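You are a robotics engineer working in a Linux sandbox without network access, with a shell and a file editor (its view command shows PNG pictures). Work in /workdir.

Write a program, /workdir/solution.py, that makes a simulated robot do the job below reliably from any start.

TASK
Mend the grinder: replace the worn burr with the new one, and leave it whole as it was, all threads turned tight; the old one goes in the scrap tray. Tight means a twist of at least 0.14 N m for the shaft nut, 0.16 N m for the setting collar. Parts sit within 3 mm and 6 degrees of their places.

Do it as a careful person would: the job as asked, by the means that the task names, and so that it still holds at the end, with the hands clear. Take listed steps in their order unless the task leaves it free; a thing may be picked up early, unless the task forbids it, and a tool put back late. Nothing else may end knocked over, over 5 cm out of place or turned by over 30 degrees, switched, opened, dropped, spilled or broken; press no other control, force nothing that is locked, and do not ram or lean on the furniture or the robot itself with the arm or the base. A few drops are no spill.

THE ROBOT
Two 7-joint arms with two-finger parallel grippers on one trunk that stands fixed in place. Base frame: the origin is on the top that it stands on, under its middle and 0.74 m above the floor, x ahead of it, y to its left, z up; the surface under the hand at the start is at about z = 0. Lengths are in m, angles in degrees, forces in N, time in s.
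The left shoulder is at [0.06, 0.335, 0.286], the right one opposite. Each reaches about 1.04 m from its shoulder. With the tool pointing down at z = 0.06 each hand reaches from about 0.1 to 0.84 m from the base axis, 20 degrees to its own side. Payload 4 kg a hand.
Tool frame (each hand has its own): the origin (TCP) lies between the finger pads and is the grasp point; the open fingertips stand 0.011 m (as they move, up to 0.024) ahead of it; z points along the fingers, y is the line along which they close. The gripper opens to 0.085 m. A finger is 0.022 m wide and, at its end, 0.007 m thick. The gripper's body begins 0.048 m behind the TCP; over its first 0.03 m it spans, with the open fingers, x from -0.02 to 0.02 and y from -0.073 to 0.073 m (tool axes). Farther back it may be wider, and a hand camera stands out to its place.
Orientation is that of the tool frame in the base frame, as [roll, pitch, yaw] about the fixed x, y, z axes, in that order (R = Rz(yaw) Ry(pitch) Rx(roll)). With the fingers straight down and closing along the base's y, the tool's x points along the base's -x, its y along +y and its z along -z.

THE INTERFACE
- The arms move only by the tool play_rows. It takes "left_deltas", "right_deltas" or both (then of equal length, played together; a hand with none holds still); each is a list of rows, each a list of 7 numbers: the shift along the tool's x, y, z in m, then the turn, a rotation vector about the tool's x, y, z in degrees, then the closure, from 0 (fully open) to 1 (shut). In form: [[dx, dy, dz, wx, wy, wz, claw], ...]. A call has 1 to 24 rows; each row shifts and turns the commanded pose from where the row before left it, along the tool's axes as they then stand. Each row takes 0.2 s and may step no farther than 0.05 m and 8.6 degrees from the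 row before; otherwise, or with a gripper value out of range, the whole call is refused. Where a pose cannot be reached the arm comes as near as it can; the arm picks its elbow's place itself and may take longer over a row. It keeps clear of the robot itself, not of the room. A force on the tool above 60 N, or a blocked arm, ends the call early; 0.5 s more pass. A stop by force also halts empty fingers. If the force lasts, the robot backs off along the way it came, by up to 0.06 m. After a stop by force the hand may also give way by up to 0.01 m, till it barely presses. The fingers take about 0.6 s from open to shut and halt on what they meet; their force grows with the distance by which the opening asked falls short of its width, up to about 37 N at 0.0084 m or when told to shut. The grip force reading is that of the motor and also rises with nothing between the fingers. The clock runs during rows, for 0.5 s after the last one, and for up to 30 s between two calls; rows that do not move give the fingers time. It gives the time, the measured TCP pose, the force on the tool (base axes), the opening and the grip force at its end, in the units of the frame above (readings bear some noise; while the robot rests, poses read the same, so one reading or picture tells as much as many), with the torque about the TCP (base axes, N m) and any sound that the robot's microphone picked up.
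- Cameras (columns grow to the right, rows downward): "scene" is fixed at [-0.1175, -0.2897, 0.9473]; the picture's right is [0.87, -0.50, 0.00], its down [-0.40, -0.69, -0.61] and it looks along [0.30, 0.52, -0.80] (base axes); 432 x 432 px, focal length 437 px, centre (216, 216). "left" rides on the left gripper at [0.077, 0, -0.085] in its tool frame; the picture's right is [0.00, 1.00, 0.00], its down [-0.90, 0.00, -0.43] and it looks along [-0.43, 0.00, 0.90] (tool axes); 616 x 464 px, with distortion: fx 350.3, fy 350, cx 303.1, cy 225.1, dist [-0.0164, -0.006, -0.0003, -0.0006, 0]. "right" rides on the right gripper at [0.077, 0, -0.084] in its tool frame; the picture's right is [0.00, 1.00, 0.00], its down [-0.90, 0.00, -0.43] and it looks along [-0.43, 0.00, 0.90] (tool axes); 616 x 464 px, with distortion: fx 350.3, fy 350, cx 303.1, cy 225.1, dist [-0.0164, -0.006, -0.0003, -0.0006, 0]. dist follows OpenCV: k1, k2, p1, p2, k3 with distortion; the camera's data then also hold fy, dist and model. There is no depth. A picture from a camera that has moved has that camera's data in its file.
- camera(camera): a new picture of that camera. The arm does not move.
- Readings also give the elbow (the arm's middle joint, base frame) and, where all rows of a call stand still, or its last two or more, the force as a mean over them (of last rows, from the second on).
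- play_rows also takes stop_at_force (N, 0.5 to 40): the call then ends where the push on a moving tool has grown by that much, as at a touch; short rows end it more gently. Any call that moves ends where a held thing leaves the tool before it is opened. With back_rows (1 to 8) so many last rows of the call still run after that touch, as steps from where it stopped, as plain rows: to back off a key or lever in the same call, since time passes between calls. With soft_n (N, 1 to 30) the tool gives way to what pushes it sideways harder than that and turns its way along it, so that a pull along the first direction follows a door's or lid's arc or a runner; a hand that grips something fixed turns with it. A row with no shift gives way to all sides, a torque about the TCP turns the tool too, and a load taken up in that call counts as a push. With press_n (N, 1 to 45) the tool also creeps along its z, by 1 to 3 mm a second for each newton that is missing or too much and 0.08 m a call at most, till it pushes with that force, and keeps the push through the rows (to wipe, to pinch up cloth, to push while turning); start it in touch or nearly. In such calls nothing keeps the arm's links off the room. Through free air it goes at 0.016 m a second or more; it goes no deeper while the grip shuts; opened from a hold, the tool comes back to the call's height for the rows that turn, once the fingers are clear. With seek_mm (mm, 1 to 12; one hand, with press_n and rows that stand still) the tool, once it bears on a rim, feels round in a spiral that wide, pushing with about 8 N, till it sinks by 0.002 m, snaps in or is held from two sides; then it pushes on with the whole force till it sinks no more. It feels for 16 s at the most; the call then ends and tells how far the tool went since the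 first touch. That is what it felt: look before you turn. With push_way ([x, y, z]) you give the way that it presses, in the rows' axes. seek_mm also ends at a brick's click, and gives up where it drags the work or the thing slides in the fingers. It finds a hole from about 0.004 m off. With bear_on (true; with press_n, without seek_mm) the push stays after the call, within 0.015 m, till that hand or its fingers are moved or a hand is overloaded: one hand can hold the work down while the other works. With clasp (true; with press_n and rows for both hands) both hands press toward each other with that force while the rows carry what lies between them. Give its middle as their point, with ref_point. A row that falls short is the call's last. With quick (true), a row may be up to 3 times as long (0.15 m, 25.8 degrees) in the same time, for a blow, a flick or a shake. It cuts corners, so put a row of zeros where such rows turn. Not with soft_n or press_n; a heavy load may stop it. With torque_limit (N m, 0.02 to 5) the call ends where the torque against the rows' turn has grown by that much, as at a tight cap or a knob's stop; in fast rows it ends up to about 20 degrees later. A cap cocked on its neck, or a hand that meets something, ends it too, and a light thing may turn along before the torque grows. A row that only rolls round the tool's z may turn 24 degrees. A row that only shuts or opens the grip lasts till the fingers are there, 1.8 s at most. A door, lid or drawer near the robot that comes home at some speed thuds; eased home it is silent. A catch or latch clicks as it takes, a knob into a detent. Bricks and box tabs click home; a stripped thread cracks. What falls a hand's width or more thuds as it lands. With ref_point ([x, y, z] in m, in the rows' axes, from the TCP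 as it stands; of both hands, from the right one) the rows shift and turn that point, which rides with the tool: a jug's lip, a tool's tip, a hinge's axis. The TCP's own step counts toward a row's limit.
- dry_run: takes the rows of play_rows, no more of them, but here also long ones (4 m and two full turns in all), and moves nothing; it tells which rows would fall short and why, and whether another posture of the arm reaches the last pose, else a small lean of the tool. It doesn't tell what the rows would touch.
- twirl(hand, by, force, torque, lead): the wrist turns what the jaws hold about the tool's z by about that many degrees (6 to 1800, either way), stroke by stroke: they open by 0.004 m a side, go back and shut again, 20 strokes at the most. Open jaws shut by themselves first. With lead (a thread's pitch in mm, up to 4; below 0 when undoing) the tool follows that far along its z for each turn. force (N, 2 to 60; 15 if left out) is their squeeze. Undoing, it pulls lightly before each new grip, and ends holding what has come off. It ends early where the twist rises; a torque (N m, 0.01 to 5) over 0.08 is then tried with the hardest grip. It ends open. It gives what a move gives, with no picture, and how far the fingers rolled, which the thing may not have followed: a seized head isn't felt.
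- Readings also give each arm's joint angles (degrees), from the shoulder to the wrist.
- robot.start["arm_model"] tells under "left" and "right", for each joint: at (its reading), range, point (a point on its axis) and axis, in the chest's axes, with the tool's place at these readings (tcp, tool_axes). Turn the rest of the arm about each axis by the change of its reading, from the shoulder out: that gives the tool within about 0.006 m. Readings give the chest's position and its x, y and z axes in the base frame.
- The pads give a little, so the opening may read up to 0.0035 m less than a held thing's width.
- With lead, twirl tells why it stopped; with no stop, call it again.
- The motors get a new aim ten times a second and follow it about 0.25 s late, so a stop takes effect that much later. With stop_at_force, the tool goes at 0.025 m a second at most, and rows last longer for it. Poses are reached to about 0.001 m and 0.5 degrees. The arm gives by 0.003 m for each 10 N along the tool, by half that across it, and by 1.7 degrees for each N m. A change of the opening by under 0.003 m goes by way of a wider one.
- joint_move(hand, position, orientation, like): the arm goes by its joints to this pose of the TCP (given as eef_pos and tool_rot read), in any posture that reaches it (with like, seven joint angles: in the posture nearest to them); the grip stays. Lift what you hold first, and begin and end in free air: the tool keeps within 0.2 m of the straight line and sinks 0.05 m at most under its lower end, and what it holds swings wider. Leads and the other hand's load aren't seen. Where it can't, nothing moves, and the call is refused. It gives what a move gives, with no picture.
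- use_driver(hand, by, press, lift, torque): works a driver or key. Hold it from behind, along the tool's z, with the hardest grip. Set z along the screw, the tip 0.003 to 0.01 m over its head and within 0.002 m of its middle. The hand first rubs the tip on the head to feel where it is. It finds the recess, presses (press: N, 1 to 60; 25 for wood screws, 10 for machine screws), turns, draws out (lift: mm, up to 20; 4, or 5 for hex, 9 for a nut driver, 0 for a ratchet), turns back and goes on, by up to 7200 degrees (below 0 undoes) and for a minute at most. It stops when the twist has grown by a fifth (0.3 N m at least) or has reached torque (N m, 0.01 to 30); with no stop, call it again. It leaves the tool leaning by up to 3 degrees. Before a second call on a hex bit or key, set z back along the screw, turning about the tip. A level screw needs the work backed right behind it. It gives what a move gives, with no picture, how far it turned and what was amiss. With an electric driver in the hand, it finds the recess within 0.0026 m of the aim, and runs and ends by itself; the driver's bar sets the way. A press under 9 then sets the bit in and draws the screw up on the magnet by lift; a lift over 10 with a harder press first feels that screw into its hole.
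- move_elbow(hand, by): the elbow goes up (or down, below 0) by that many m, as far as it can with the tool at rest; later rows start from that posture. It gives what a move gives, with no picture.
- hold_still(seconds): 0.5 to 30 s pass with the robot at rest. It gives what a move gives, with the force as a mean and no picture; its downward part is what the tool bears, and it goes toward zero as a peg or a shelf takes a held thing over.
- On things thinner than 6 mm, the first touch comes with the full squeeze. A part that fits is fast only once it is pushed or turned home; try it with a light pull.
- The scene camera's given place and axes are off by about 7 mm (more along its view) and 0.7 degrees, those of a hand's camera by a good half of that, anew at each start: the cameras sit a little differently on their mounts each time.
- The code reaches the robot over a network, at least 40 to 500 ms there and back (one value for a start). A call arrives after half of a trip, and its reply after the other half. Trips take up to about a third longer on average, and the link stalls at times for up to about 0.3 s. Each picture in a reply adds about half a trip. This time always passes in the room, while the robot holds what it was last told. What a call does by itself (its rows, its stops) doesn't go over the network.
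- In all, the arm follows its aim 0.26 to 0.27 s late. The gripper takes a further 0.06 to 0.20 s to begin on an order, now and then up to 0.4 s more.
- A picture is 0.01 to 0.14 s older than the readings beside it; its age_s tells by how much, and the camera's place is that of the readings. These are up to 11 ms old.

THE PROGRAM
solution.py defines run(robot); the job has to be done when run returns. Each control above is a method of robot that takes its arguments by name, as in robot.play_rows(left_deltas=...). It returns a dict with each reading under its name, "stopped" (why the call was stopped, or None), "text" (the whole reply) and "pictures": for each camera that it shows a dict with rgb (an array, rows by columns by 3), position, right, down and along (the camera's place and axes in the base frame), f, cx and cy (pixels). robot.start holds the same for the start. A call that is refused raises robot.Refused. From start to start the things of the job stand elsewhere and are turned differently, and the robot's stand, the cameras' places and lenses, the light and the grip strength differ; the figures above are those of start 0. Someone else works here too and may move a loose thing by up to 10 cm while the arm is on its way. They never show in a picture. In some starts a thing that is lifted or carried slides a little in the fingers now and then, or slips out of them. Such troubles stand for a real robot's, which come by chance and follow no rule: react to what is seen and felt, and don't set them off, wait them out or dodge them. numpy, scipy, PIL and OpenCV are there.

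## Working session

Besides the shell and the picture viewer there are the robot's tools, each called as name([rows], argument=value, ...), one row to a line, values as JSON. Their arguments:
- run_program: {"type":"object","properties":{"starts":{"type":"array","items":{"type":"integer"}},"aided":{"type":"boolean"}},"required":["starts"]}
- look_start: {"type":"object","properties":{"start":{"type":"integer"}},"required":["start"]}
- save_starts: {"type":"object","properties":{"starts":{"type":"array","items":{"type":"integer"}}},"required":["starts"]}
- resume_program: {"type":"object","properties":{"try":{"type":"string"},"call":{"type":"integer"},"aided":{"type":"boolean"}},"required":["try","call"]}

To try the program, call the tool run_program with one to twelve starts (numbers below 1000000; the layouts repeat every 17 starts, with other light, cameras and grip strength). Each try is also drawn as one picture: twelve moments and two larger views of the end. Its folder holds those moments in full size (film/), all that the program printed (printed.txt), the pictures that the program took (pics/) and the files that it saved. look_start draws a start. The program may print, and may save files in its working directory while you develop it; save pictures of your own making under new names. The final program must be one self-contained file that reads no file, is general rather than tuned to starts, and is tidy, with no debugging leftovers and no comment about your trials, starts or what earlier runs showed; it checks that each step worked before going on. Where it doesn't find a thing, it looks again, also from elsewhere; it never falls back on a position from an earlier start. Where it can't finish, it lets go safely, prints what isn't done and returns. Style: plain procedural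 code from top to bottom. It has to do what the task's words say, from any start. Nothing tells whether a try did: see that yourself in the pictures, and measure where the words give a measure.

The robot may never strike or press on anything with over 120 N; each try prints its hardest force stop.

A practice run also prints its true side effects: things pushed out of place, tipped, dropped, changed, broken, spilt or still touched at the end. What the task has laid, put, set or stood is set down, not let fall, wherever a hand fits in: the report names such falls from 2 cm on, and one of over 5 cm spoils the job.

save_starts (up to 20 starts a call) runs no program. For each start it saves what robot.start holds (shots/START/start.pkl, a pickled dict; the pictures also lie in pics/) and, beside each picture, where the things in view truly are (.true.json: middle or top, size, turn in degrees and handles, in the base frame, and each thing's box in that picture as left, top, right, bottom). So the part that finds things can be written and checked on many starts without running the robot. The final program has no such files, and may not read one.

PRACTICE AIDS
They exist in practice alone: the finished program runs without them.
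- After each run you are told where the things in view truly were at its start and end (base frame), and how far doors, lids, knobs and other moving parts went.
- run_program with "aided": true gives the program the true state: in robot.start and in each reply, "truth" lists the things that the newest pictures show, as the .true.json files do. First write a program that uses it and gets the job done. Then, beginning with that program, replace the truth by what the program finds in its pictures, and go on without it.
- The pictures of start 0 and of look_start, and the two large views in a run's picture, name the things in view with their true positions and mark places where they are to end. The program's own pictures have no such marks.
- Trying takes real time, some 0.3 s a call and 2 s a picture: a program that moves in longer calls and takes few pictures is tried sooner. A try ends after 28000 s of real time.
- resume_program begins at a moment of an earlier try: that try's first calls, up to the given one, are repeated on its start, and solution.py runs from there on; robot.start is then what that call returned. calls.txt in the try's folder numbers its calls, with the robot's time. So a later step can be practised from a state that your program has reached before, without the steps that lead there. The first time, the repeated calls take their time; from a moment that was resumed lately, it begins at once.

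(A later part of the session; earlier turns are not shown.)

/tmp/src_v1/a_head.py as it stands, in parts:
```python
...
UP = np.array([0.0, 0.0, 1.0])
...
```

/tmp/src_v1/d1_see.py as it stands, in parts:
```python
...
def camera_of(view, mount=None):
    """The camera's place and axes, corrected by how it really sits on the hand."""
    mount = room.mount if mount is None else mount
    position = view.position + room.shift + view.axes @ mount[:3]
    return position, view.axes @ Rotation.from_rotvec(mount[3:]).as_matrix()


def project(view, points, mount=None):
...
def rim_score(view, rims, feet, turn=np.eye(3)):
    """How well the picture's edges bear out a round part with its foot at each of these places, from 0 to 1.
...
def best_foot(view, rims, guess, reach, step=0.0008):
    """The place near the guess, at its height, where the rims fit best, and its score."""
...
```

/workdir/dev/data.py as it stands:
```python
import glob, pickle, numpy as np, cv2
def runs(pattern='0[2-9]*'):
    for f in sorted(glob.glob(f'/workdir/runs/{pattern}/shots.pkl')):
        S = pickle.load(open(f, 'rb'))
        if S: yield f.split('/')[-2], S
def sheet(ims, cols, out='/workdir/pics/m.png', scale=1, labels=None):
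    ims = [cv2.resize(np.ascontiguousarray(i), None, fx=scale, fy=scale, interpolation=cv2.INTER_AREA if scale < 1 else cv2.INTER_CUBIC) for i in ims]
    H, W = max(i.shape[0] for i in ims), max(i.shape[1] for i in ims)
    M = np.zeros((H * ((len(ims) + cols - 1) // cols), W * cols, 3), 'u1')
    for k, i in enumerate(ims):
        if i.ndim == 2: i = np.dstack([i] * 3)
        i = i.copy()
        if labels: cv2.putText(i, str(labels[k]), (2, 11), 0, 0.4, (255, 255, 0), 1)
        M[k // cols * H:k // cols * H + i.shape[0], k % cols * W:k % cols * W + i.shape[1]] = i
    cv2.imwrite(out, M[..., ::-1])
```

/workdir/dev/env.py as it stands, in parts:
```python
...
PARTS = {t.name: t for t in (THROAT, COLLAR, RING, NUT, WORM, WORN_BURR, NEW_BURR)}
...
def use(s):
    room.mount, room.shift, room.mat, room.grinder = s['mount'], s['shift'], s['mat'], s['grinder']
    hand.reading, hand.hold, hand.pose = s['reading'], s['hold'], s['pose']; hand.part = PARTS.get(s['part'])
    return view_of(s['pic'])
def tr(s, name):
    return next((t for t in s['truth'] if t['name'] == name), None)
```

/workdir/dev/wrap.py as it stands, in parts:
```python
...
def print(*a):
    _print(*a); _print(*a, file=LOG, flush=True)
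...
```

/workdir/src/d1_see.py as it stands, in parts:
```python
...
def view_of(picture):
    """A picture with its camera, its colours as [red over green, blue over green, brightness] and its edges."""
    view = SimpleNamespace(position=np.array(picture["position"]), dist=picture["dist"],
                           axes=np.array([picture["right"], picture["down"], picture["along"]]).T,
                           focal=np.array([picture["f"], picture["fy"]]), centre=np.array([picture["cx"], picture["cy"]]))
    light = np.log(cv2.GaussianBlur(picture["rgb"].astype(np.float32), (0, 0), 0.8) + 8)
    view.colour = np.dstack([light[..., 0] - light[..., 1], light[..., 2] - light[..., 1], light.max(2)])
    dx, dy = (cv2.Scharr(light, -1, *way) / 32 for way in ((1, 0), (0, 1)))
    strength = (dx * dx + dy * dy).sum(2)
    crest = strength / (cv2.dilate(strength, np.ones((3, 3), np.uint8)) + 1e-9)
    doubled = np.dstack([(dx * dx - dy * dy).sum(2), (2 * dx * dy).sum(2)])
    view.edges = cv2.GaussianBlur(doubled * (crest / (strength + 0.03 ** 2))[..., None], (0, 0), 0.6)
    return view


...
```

run_program(starts=[300,301,302,303,304,305,306,307], aided=true)

```text
start 300: the program ran to its end; ended at 497 s after 257 calls; force stops 0; side effects: gr cone worn was dropped, not set down; picture: runs/034_start300/film.png
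truly, at the start (base frame, m): new burr middle [0.221, 0.141, 0.013], turned -59.0 degrees; bean throat middle [0.164, 0.23, 0.137], turned -90.0 degrees; shaft nut middle [0.164, 0.23, 0.136], turned -90.0 degrees; setting collar middle [0.164, 0.23, 0.112], turned -90.0 degrees; scrap top [0.159, -0.092, 0.004], turned -83.0 degrees; grinder leaflet middle [0.397, 0.356, 0.133], turned -102.0 degrees; scrap tray middle [0.159, -0.092, 0.014], turned -83.0 degrees
truly, at the end (base frame, m): new burr middle [0.084, 0.003, 0.013], turned -48.0 degrees; feed worm middle [0.422, -0.006, 0.011], turned 143.0 degrees; grinding ring middle [0.456, -0.03, 0.014], turned -103.0 degrees; bean throat middle [0.194, 0.067, 0.015], turned -108.0 degrees; shaft nut middle [0.454, -0.084, 0.006], turned -85.0 degrees; setting collar middle [0.393, -0.112, 0.018], turned -151.0 degrees; worn burr middle [0.276, -0.036, 0.013], turned -110.0 degrees; scrap top [0.159, -0.092, 0.004], turned -83.0 degrees; scrap tray middle [0.159, -0.092, 0.014], turned -83.0 degrees
natural False
new burr from [0.15 0.05] 0.18 moved 0.081 [0.084, 0.003, 0.013] tilt 107 yaw -48.0 then 0.0
bean throat from [0.18 0.07] 0.09 moved 0.021 [0.194, 0.067, 0.015] tilt 0 yaw -108.0 then 0.0
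setting collar from [ 0.38 -0.08] 0.09 moved 0.031 [0.391, -0.102, 0.018] tilt 0 yaw -153.0 then 0.0
grinding ring from [0.38 0.03] 0.15 moved 0.098 [0.456, -0.03, 0.014] tilt 0 yaw -103.0 then 0.0
shaft nut from [0.35 0.  ] 0.13 moved 0.134 [0.454, -0.084, 0.006] tilt 0 yaw -85.0 then 0.0
feed worm from [0.35 0.05] 0.15 moved 0.091 [0.422, -0.006, 0.011] tilt 90 yaw 143.0 then 0.0
worn burr from [ 0.28 -0.05] 0.18 moved 0.014 [0.276, -0.036, 0.013] tilt 0 yaw -110.0 then 0.0
end t 496.8 calls 257 strokes -91.5 16.5 axis [0.16399139 0.22998061]

start 301: the program ran to its end; ended at 546 s after 287 calls; force stops 0; side effects: gr cone worn was dropped, not set down; picture: runs/034_start301/film.png
truly, at the start (base frame, m): new burr middle [0.047, 0.14, 0.013], turned -100.0 degrees; bean throat middle [0.164, 0.23, 0.137], turned -90.0 degrees; shaft nut middle [0.164, 0.23, 0.136], turned -90.0 degrees; setting collar middle [0.164, 0.23, 0.112], turned -90.0 degrees; scrap top [0.172, -0.121, 0.004], turned -99.0 degrees; grinder leaflet middle [0.406, 0.255, 0.133], turned -101.0 degrees; scrap tray middle [0.172, -0.121, 0.014], turned -99.0 degrees
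truly, at the end (base frame, m): 
natural False
new burr from [ 0.32 -0.05] 0.16 moved 0.051 [0.375, -0.042, 0.013] tilt 107 yaw -79.0 then 0.0
bean throat from [ 0.3 -0.1] 0.12 moved 0.052 [0.352, -0.098, 0.015] tilt 0 yaw -71.0 then 0.0
setting collar from [0.15 0.1 ] 0.1 moved 0.048 [0.107, 0.122, 0.018] tilt 0 yaw -26.0 then 0.0
grinding ring from [ 0.3  -0.03] 0.17 moved 0.197 [0.113, 0.037, 0.014] tilt 180 yaw -89.0 then 0.0
shaft nut gone
feed worm gone
worn burr gone
end t 546.2 calls 287 strokes -91.5 16.5 axis [0.16395771 0.22987941]

start 302: the program crashed; ended at 584 s after 237 calls; force stops 0; side effects: gr worm is still touched; picture: runs/034_start302/film.png
truly, at the start (base frame, m): bean throat middle [0.114, 0.23, 0.137], turned -90.0 degrees; setting collar middle [0.114, 0.23, 0.112], turned -90.0 degrees; scrap top [0.198, -0.063, 0.004], turned -61.0 degrees; grinder leaflet middle [0.358, 0.33, 0.133], turned -94.0 degrees; scrap tray middle [0.198, -0.063, 0.014], turned -61.0 degrees
truly, at the end (base frame, m): new burr middle [0.333, 0.075, 0.013], turned 32.0 degrees; feed worm middle [0.114, 0.231, 0.164], turned -90.0 degrees; grinding ring middle [0.376, -0.06, 0.014], turned -35.0 degrees; bean throat middle [0.29, -0.003, 0.015], turned -121.0 degrees; shaft nut middle [0.32, 0.056, 0.01], turned 152.0 degrees; setting collar middle [0.17, 0.075, 0.018], turned -124.0 degrees; worn burr middle [0.114, 0.23, 0.105], turned -90.0 degrees; scrap top [0.198, -0.063, 0.004], turned -61.0 degrees; grinder leaflet middle [0.361, 0.333, 0.133], turned -94.0 degrees; scrap tray middle [0.198, -0.063, 0.014], turned -61.0 degrees
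natural True
new burr from [0.3  0.03] 0.14 moved 0.059 [0.332, 0.075, 0.013] tilt 180 yaw 32.0 then 0.0
bean throat from [0.3 0. ] 0.17 moved 0.001 [0.299, 0.0, 0.015] tilt 0 yaw -121.0 then 0.0
setting collar from [0.18 0.07] 0.18 moved 0.005 [0.17, 0.075, 0.018] tilt 0 yaw -124.0 then 0.0
grinding ring from [ 0.35 -0.08] 0.18 moved 0.03 [0.376, -0.06, 0.014] tilt 180 yaw -35.0 then 0.0
shaft nut from [0.4  0.03] 0.14 moved 0.086 [0.32, 0.056, 0.01] tilt 90 yaw 152.0 then 0.0
end t 560.9 calls 237 strokes -102.0 -18.0 axis [0.11409265 0.23003411]
Traceback (most recent call last):
  File "solution.py", line 1111, in run
    try: _run(Proxy(r))
         ~~~~^^^^^^^^^^
  File "solution.py", line 1053, in run
    go(*way)
    ~~^^^^^^
TypeError: <run_path>.go() argument after * must be an iterable, not NoneType

start 303: the program crashed; ended at 408 s after 186 calls; force stops 0; side effects: gr nut is still touched; picture: runs/034_start303/film.png
truly, at the start (base frame, m): new burr middle [0.119, 0.033, 0.013], turned -62.0 degrees; feed worm middle [0.164, 0.18, 0.124], turned -90.0 degrees; bean throat middle [0.164, 0.18, 0.137], turned -90.0 degrees; shaft nut middle [0.164, 0.18, 0.136], turned -90.0 degrees; setting collar middle [0.164, 0.18, 0.112], turned -90.0 degrees; scrap top [0.212, -0.139, 0.004], turned -132.0 degrees; grinder leaflet middle [0.419, 0.223, 0.133], turned -91.0 degrees; scrap tray middle [0.212, -0.139, 0.014], turned -132.0 degrees
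truly, at the end (base frame, m): new burr middle [0.141, -0.077, 0.013], turned -104.0 degrees; feed worm middle [0.164, 0.18, 0.124], turned -90.0 degrees; grinding ring middle [0.127, 0.0, 0.014], turned -73.0 degrees; bean throat middle [0.375, -0.098, 0.015], turned -121.0 degrees; shaft nut middle [0.163, 0.18, 0.166], turned -55.0 degrees; setting collar middle [0.227, 0.0, 0.018], turned -142.0 degrees; worn burr middle [0.164, 0.18, 0.105], turned -90.0 degrees; scrap top [0.212, -0.139, 0.004], turned -132.0 degrees; grinder leaflet middle [0.419, 0.223, 0.133], turned -91.0 degrees; scrap tray middle [0.212, -0.139, 0.014], turned -132.0 degrees
natural True
new burr from [ 0.12 -0.08] 0.18 moved 0.016 [0.141, -0.077, 0.013] tilt 0 yaw -104.0 then 0.0
bean throat from [ 0.38 -0.1 ] 0.09 moved 0.002 [0.375, -0.098, 0.015] tilt 0 yaw -121.0 then 0.0
setting collar from [0.22 0.  ] 0.13 moved 0.002 [0.227, 0.0, 0.018] tilt 0 yaw -142.0 then 0.0
grinding ring from [0.12 0.  ] 0.15 moved 0.002 [0.127, 0.0, 0.014] tilt 0 yaw -73.0 then 0.0
end t 407.5 calls 186 strokes -91.5 16.5 axis [0.16402816 0.18001449]
Traceback (most recent call last):
  File "solution.py", line 1111, in run
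    try: _run(Proxy(r))
         ~~~~^^^^^^^^^^
  File "solution.py", line 1048, in run
    spot = spots[rng.integers(len(spots))]; height = rng.uniform(0.08, 0.18)
                 ~~~~~~~~~~~~^^^^^^^^^^^^
  File "numpy/random/_generator.pyx", line 677, in numpy.random._generator.Generator.integers
  File "numpy/random/_bounded_integers.pyx", line 1334, in numpy.random._bounded_integers._rand_int64
ValueError: high <= 0

start 304: the program ran to its end; ended at 532 s after 220 calls; force stops 0; side effects: none; picture: runs/034_start304/film.png
truly, at the start (base frame, m): new burr middle [0.042, 0.145, 0.013], turned -67.0 degrees; bean throat middle [0.164, 0.23, 0.137], turned -90.0 degrees; shaft nut middle [0.164, 0.23, 0.136], turned -90.0 degrees; setting collar middle [0.164, 0.23, 0.112], turned -90.0 degrees; scrap top [0.177, -0.057, 0.004], turned -79.0 degrees; grinder leaflet middle [0.357, 0.322, 0.133], turned -88.0 degrees; scrap tray middle [0.177, -0.057, 0.014], turned -79.0 degrees
truly, at the end (base frame, m): new burr middle [0.175, 0.105, 0.013], turned -20.0 degrees; feed worm middle [0.425, 0.036, 0.006], turned -102.0 degrees; grinding ring middle [0.22, -0.161, 0.022], turned -176.0 degrees; bean throat middle [0.319, 0.017, 0.015], turned -80.0 degrees; shaft nut middle [0.298, -0.099, 0.006], turned -137.0 degrees; setting collar middle [0.398, -0.032, 0.018], turned -145.0 degrees; worn burr middle [0.164, 0.231, 0.105], turned -89.0 degrees; scrap top [0.177, -0.057, 0.004], turned -79.0 degrees; grinder leaflet middle [0.357, 0.322, 0.133], turned -88.0 degrees; scrap tray middle [0.177, -0.057, 0.014], turned -79.0 degrees
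natural True
new burr from [0.18 0.1 ] 0.18 moved 0.005 [0.175, 0.105, 0.013] tilt 0 yaw -20.0 then 0.0
bean throat from [0.32 0.03] 0.18 moved 0.01 [0.319, 0.017, 0.015] tilt 0 yaw -80.0 then 0.0
setting collar from [ 0.4  -0.03] 0.14 moved 0.007 [0.398, -0.032, 0.018] tilt 0 yaw -145.0 then 0.0
grinding ring from [ 0.32 -0.1 ] 0.13 moved 0.121 [0.22, -0.161, 0.022] tilt 90 yaw -176.0 then 0.0
shaft nut from [ 0.3 -0.1] 0.12 moved 0.002 [0.298, -0.099, 0.006] tilt 0 yaw -137.0 then 0.0
feed worm from [0.45 0.05] 0.13 moved 0.029 [0.425, 0.036, 0.006] tilt 0 yaw -102.0 then 0.0
stuck no clear way for the hand
end t 532.1 calls 220 strokes -91.5 16.5 axis [0.16398277 0.229957  ]

start 305: the program ran to its end; ended at 526 s after 273 calls; force stops 0; side effects: gr collar on the floor; gr cone worn was dropped, not set down; picture: runs/034_start305/film.png
truly, at the start (base frame, m): new burr middle [0.144, 0.127, 0.013], turned -94.0 degrees; bean throat middle [0.164, 0.23, 0.137], turned -90.0 degrees; shaft nut middle [0.164, 0.23, 0.136], turned -90.0 degrees; setting collar middle [0.164, 0.23, 0.112], turned -90.0 degrees; scrap top [0.158, -0.065, 0.004], turned -99.0 degrees; grinder leaflet middle [0.405, 0.279, 0.133], turned -91.0 degrees; scrap tray middle [0.158, -0.065, 0.014], turned -99.0 degrees
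truly, at the end (base frame, m): feed worm middle [0.24, 0.008, 0.011], turned -14.0 degrees; grinding ring middle [0.25, -0.021, 0.014], turned -124.0 degrees; bean throat middle [0.353, -0.107, 0.015], turned -152.0 degrees; worn burr middle [0.161, 0.145, 0.013], turned -10.0 degrees; scrap top [0.158, -0.066, 0.004], turned -99.0 degrees; scrap tray middle [0.158, -0.066, 0.014], turned -99.0 degrees
natural False
new burr from [ 0.32 -0.1 ] 0.08 moved 0.024 [0.349, -0.104, 0.013] tilt 0 yaw -54.0 then 0.0
bean throat from [ 0.28 -0.03] 0.18 moved 0.113 [0.353, -0.107, 0.015] tilt 180 yaw -152.0 then 0.0
setting collar from [0.15 0.07] 0.14 moved 0.373 [-0.216, 0.146, -0.722] tilt 0 yaw 25.0 then 0.0
grinding ring from [ 0.28 -0.05] 0.11 moved 0.038 [0.25, -0.021, 0.014] tilt 0 yaw -124.0 then 0.0
shaft nut from [ 0.28 -0.15] 0.15 moved 0.201 [0.421, -0.288, 0.006] tilt 180 yaw -157.0 then 0.0
feed worm from [0.22 0.07] 0.09 moved 0.069 [0.24, 0.008, 0.011] tilt 90 yaw -14.0 then 0.0
worn burr from [0.12 0.07] 0.14 moved 0.079 [0.161, 0.145, 0.013] tilt 107 yaw -10.0 then 0.0
end t 525.7 calls 273 strokes -91.5 16.5 axis [0.16401832 0.23001305]

start 306: the program crashed; ended at 456 s after 225 calls; force stops 0; side effects: gr cone worn is still touched; picture: runs/034_start306/film.png
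truly, at the start (base frame, m): new burr middle [0.043, 0.11, 0.013], turned -110.0 degrees; bean throat middle [0.164, 0.23, 0.137], turned -90.0 degrees; shaft nut middle [0.164, 0.23, 0.136], turned -90.0 degrees; setting collar middle [0.164, 0.23, 0.112], turned -90.0 degrees; scrap top [0.197, -0.072, 0.004], turned -87.0 degrees; grinder leaflet middle [0.358, 0.356, 0.133], turned -80.0 degrees; scrap tray middle [0.197, -0.072, 0.014], turned -87.0 degrees
truly, at the end (base frame, m): new burr middle [0.376, -0.096, 0.013], turned 86.0 degrees; feed worm middle [0.252, 0.077, 0.006], turned -97.0 degrees; grinding ring middle [0.309, -0.029, 0.014], turned -115.0 degrees; bean throat middle [0.375, 0.051, 0.015], turned -99.0 degrees; shaft nut middle [0.425, -0.024, 0.006], turned -129.0 degrees; setting collar middle [0.157, 0.078, 0.018], turned -120.0 degrees; worn burr middle [0.165, 0.229, 0.172], turned -90.0 degrees; scrap top [0.197, -0.072, 0.004], turned -87.0 degrees; grinder leaflet middle [0.358, 0.356, 0.133], turned -80.0 degrees; scrap tray middle [0.197, -0.072, 0.014], turned -87.0 degrees
natural True
new burr from [ 0.38 -0.1 ] 0.12 moved 0.004 [0.376, -0.096, 0.013] tilt 180 yaw 86.0 then 0.0
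bean throat from [0.38 0.05] 0.12 moved 0.001 [0.375, 0.051, 0.015] tilt 0 yaw -99.0 then 0.0
setting collar from [0.12 0.07] 0.13 moved 0.032 [0.157, 0.078, 0.018] tilt 0 yaw -120.0 then 0.0
grinding ring from [ 0.32 -0.03] 0.13 moved 0.016 [0.309, -0.029, 0.014] tilt 0 yaw -115.0 then 0.0
shaft nut from [ 0.42 -0.03] 0.16 moved 0.001 [0.425, -0.024, 0.006] tilt 0 yaw -129.0 then 0.0
feed worm from [0.25 0.07] 0.11 moved 0.003 [0.252, 0.077, 0.006] tilt 0 yaw -97.0 then 0.0
end t 456.0 calls 225 strokes -91.5 16.5 axis [0.1640466  0.23009626]
Traceback (most recent call last):
  File "solution.py", line 1111, in run
    try: _run(Proxy(r))
         ~~~~^^^^^^^^^^
  File "solution.py", line 1053, in run
    go(*way)
    ~~^^^^^^
TypeError: <run_path>.go() argument after * must be an iterable, not NoneType

start 307: the program crashed; ended at 272 s after 135 calls; force stops 0; side effects: grinder leaflet is still touched; picture: runs/034_start307/film.png
truly, at the start (base frame, m): new burr middle [0.23, 0.115, 0.013], turned -119.0 degrees; bean throat middle [0.164, 0.23, 0.137], turned -90.0 degrees; shaft nut middle [0.164, 0.23, 0.136], turned -90.0 degrees; setting collar middle [0.164, 0.23, 0.112], turned -90.0 degrees; scrap top [0.148, -0.095, 0.004], turned -72.0 degrees; grinder leaflet middle [0.399, 0.31, 0.133], turned -95.0 degrees; scrap tray middle [0.148, -0.095, 0.014], turned -72.0 degrees
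truly, at the end (base frame, m): new burr middle [0.364, 0.005, 0.013], turned -115.0 degrees; feed worm middle [0.164, 0.23, 0.124], turned -90.0 degrees; grinding ring middle [0.164, 0.23, 0.106], turned -90.0 degrees; bean throat middle [0.322, -0.125, 0.015], turned -108.0 degrees; shaft nut middle [0.164, 0.23, 0.136], turned -90.0 degrees; setting collar middle [0.395, 0.064, 0.018], turned -54.0 degrees; scrap top [0.148, -0.095, 0.004], turned -72.0 degrees; grinder leaflet middle [0.439, 0.308, 0.133], turned -86.0 degrees; scrap tray middle [0.148, -0.095, 0.014], turned -72.0 degrees
natural True
new burr from [0.35 0.  ] 0.15 moved 0.015 [0.364, 0.005, 0.013] tilt 0 yaw -115.0 then 0.0
bean throat from [ 0.32 -0.13] 0.15 moved 0.003 [0.322, -0.125, 0.015] tilt 0 yaw -108.0 then 0.0
end t 272.3 calls 135 strokes -91.5 16.5 axis [0.16397325 0.22988306]
Traceback (most recent call last):
  File "solution.py", line 1111, in run
    try: _run(Proxy(r))
         ~~~~^^^^^^^^^^
  File "solution.py", line 1070, in run
    if way: go(*way); t = truth(thing.name) or t
            ~~^^^^^^
  File "solution.py", line 684, in go
    raise Stuck(f"the hand was stopped on its way ({stopped})")
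<run_path>.Stuck: the hand was stopped on its way (fell short)
```

```bash
cd /workdir && cat > /tmp/v1.py <<'E'
exec(open('/workdir/dev/env.py').read())
ims=[];lab=[]
items=[]
for n,S in runs('034*'):
    for s in S:
        t=tr(s,s['watch'])
        if t and s['tag'].endswith('truth') and t['centre'][2]>0 and t['centre'][2]<0.05:
            v=use(s); c=np.array(t['centre']); d=np.linalg.norm(camera_of(v)[0]-c)
            if d<0.25 and t['tilt']>0: items.append((t['name'],t['tilt'],n,s,v,c,d))
items.sort(key=lambda x:(x[0][-4:],x[1]))
for name,tilt,n,s,v,c,d in items:
    R=int(350*PARTS[name].radius*1.9/d); p=np.round(project(v,c)).astype(int)
    im=np.pad(s['pic']['rgb'],((R,R),(R,R),(0,0)))[p[1]:p[1]+2*R,p[0]:p[0]+2*R]
    if im.shape[0]<2*R or im.shape[1]<2*R: continue
    ims.append((255*(cv2.resize(im,(200,200),interpolation=cv2.INTER_CUBIC)/255)**0.7).astype('u1')); lab.append(f'{n[-3:]} {name[-6:]} {tilt} d{d:.2f}')
sheet(ims,7,labels=lab); print(len(ims))
E
python3 /tmp/v1.py
```

```text
27
```

View /workdir/pics/m.png

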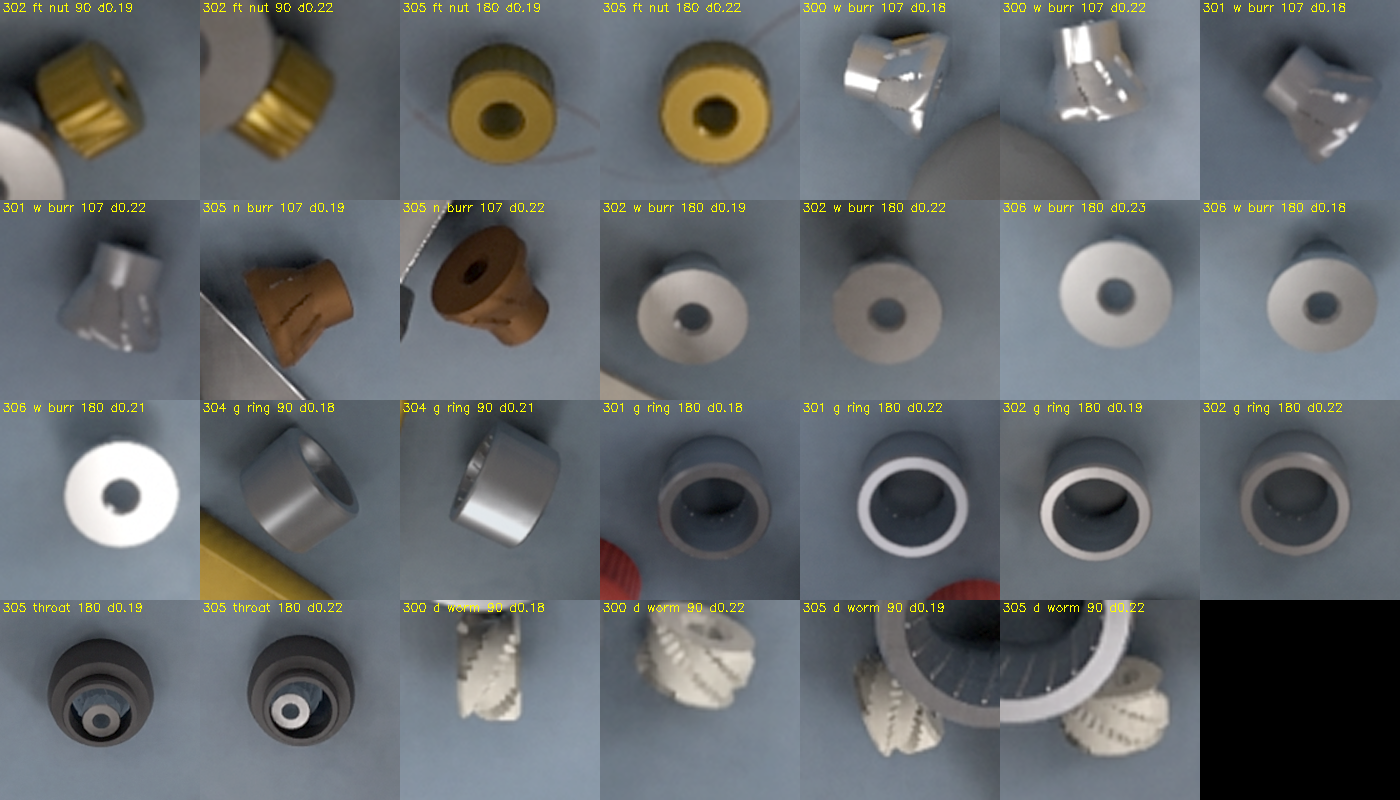

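```bash
cd /workdir && cat > /tmp/v2.py <<'E'
exec(open('/workdir/dev/env.py').read())
ims=[];lab=[]
items=[]
for n,S in runs('034*'):
    for s in S:
        t=tr(s,s['watch'])
        if t and s['tag'].endswith('truth') and t['centre'][2]>0 and t['centre'][2]<0.05:
            v=use(s); c=np.array(t['centre']); d=np.linalg.norm(camera_of(v)[0]-c)
            if d<0.25 and (t['name']=='grinding ring' or (t['name'] in('bean throat','setting collar') and n[-1] in '05' )): items.append((t['name'],t['tilt'],n,s,v,c,d))
items.sort(key=lambda x:(x[0][-4:],x[1]))
for name,tilt,n,s,v,c,d in items:
    R=int(350*PARTS[name].radius*1.5/d); p=np.round(project(v,c)).astype(int)
    im=np.pad(s['pic']['rgb'],((R,R),(R,R),(0,0)))[p[1]:p[1]+2*R,p[0]:p[0]+2*R]
    if im.shape[0]<2*R or im.shape[1]<2*R: continue
    ims.append((255*(cv2.resize(im,(280,280),interpolation=cv2.INTER_CUBIC)/255)**0.6).astype('u1')); lab.append(f'{n[-3:]} {name[-6:]} {tilt} d{d:.2f}')
sheet(ims,5,labels=lab); print(len(ims))
E
python3 /tmp/v2.py
```

```text
23
```

View /workdir/pics/m.png

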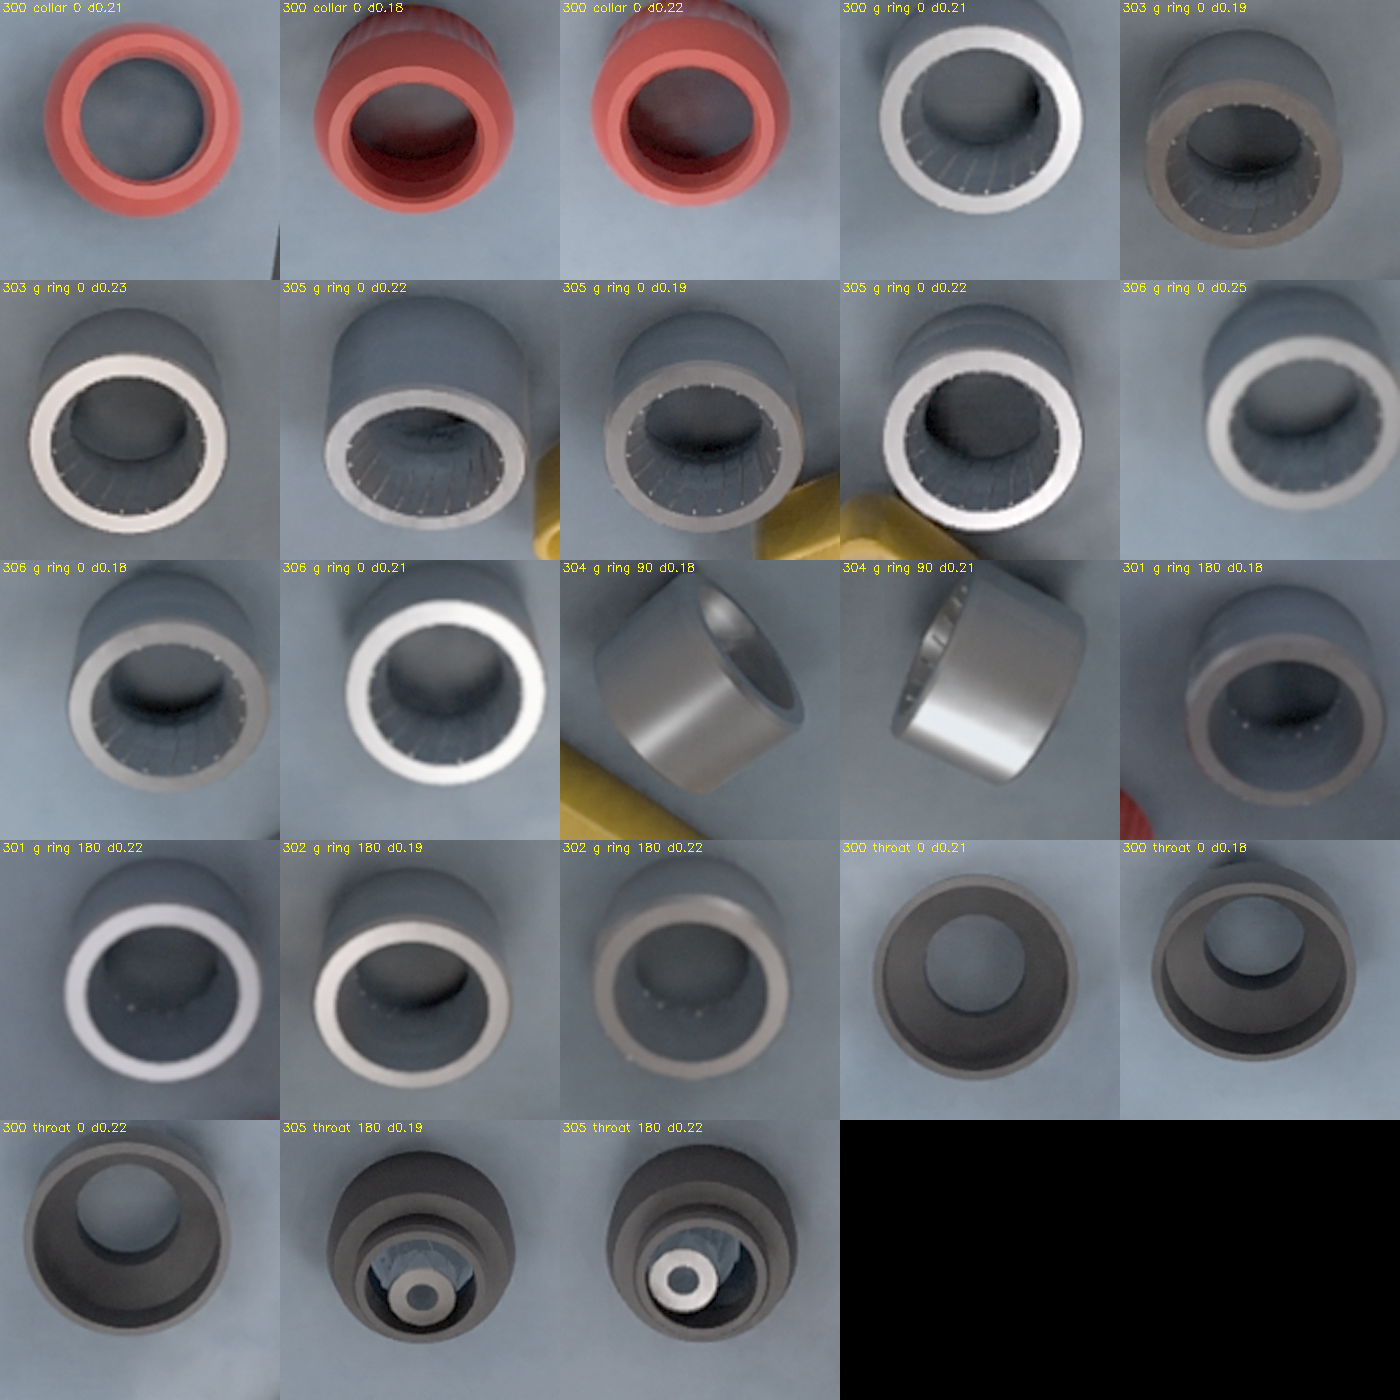

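```bash
cd /workdir && cat > /tmp/v3.py <<'E'
exec(open('/workdir/dev/env.py').read())
# single-rim score maps in (r,z) for standing parts, part coordinates
maps={}
for n,S in list(runs('034*'))+list(runs('031*')):
    for s in S:
        if s['part']: continue
        for t in s['truth']:
            th=PARTS.get(t['name'])
            if not th or t['centre'][2]>0.03 or t['centre'][2]<0 or t.get('tilt') not in (0,180): continue
            v=use(s); c=np.array(t['centre']); d=np.linalg.norm(camera_of(v)[0]-c); p=project(v,c)
            if d>0.25 or not(60<p[0]<550 and 50<p[1]<300): continue
            key=(th.name[-4:],t['tilt'])
            if len(maps.get(key,[]))>=10: continue
            foot=c*[1,1,0]
            if t['tilt']==0: foot=best_foot(v,th.rims,foot,0.002)[0]
            else: foot=best_foot(v,[({'burr':0.0158,'ring':0.0216,'roat':0.0146,' nut':0.0098}[key[0]],th.height,True)],foot,0.002)[0]
            R=np.arange(0.002,0.034,0.0003); Z=np.arange(-0.003,0.04,0.0005)
            M=np.array([rim_score(v,[(r,0,False)],foot+Z[:,None]*UP) for r in R]).T
            maps.setdefault(key,[]).append(M if t['tilt']==0 else M)
ims=[];lab=[]
for k in sorted(maps):
    M=np.mean(maps[k],0); im=np.clip(M*300+40,0,255).astype('u1')[::-1]
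    im=np.dstack([cv2.resize(im,None,fx=3,fy=5,interpolation=cv2.INTER_NEAREST)]*3)
    for r in range(5,35,5): im[-8:,int((r*1e-3-0.002)/0.0003*3+1)]=(255,0,0)
    for z in range(0,40,5): im[im.shape[0]-1-int((z*1e-3+0.003)/0.0005*5+2),:8]=(255,0,0)
    ims.append(im); lab.append(f'{k} n={len(maps[k])}')
    from scipy.ndimage import maximum_filter
    pk=np.argwhere((M==maximum_filter(M,(9,7)))&(M>0.2))
    print(k,[(round(R[j],4),round(Z[i],4),round(M[i,j],2)) for i,j in pk])
sheet(ims,5,labels=lab)
E
python3 /tmp/v3.py | sed 's/np.float64//g; s/np.float32//g'
```

```text
(' nut', 0) [((0.0098), (0.0015), (0.7)), ((0.0128), (0.002), (0.45)), ((0.0098), (0.0115), (0.7)), ((0.0038), (0.0125), (0.64))]
(' nut', 180) [((0.0098), (0.002), (0.55)), ((0.0131), (0.0025), (0.34)), ((0.0098), (0.0125), (0.65)), ((0.0038), (0.013), (0.64))]
('burr', 0) [((0.0158), (0.0005), (0.55)), ((0.0089), (0.0245), (0.52)), ((0.0041), (0.026), (0.68))]
('burr', 180) [((0.0161), (-0.001), (0.24)), ((0.0095), (0.0005), (0.27)), ((0.0176), (0.0005), (0.24)), ((0.0125), (0.001), (0.26)), ((0.0209), (0.003), (0.22)), ((0.0131), (0.004), (0.26)), ((0.0155), (0.0255), (0.73)), ((0.005), (0.026), (0.74))]
('llar', 0) [((0.0185), (-0.003), (0.21)), ((0.0236), (-0.003), (0.33)), ((0.0266), (-0.0015), (0.36)), ((0.0293), (0.001), (0.66)), ((0.0239), (0.0065), (0.25)), ((0.0293), (0.0105), (0.43)), ((0.0185), (0.0205), (0.28)), ((0.0293), (0.0245), (0.62)), ((0.0203), (0.026), (0.26)), ((0.0191), (0.036), (0.75)), ((0.0242), (0.0365), (0.69)), ((0.0293), (0.0395), (0.23))]
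('ring', 0) [((0.014), (-0.003), (0.21)), ((0.0221), (0.0015), (0.57)), ((0.0248), (0.002), (0.4)), ((0.0146), (0.0035), (0.21)), ((0.017), (0.004), (0.21)), ((0.0209), (0.0045), (0.49)), ((0.0218), (0.008), (0.49)), ((0.0137), (0.02), (0.5)), ((0.0302), (0.021), (0.25)), ((0.0215), (0.028), (0.6)), ((0.0167), (0.0285), (0.59))]
('ring', 180) [((0.0218), (0.0), (0.53)), ((0.0245), (0.0), (0.41)), ((0.0194), (0.0015), (0.42)), ((0.0242), (0.0145), (0.41)), ((0.032), (0.0255), (0.25)), ((0.0212), (0.0275), (0.63)), ((0.0167), (0.0295), (0.65)), ((0.0338), (0.03), (0.25)), ((0.0206), (0.038), (0.28))]
('roat', 0) [((0.0236), (-0.003), (0.43)), ((0.0269), (-0.0005), (0.4)), ((0.0236), (0.0015), (0.42)), ((0.0266), (0.006), (0.4)), ((0.0239), (0.0075), (0.45)), ((0.0149), (0.01), (0.56)), ((0.0269), (0.0165), (0.61)), ((0.0239), (0.0215), (0.46)), ((0.0242), (0.0305), (0.69)), ((0.0272), (0.031), (0.63)), ((0.0269), (0.038), (0.43))]
('roat', 180) [((0.0095), (-0.003), (0.25)), ((0.0233), (-0.002), (0.29)), ((0.0269), (0.0), (0.72)), ((0.0302), (0.0005), (0.44)), ((0.0062), (0.0085), (0.32)), ((0.0173), (0.0105), (0.36)), ((0.0329), (0.011), (0.36)), ((0.0305), (0.0145), (0.39)), ((0.0206), (0.0205), (0.49)), ((0.0185), (0.022), (0.6)), ((0.0242), (0.022), (0.65)), ((0.0089), (0.024), (0.2)), ((0.017), (0.0255), (0.56)), ((0.0149), (0.03), (0.5)), ((0.0173), (0.03), (0.59)), ((0.0242), (0.0305), (0.34)), ((0.0233), (0.036), (0.32))]
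('worm', 0) [((0.0128), (-0.0005), (0.48)), ((0.0035), (0.011), (0.42)), ((0.0107), (0.013), (0.51))]/workdir/src/d1_see.py:68: RuntimeWarning: invalid value encountered in divide
  return total / count
/tmp/v3.py:22: RuntimeWarning: invalid value encountered in cast
  M=np.mean(maps[k],0); im=np.clip(M*300+40,0,255).astype('u1')[::-1]
```

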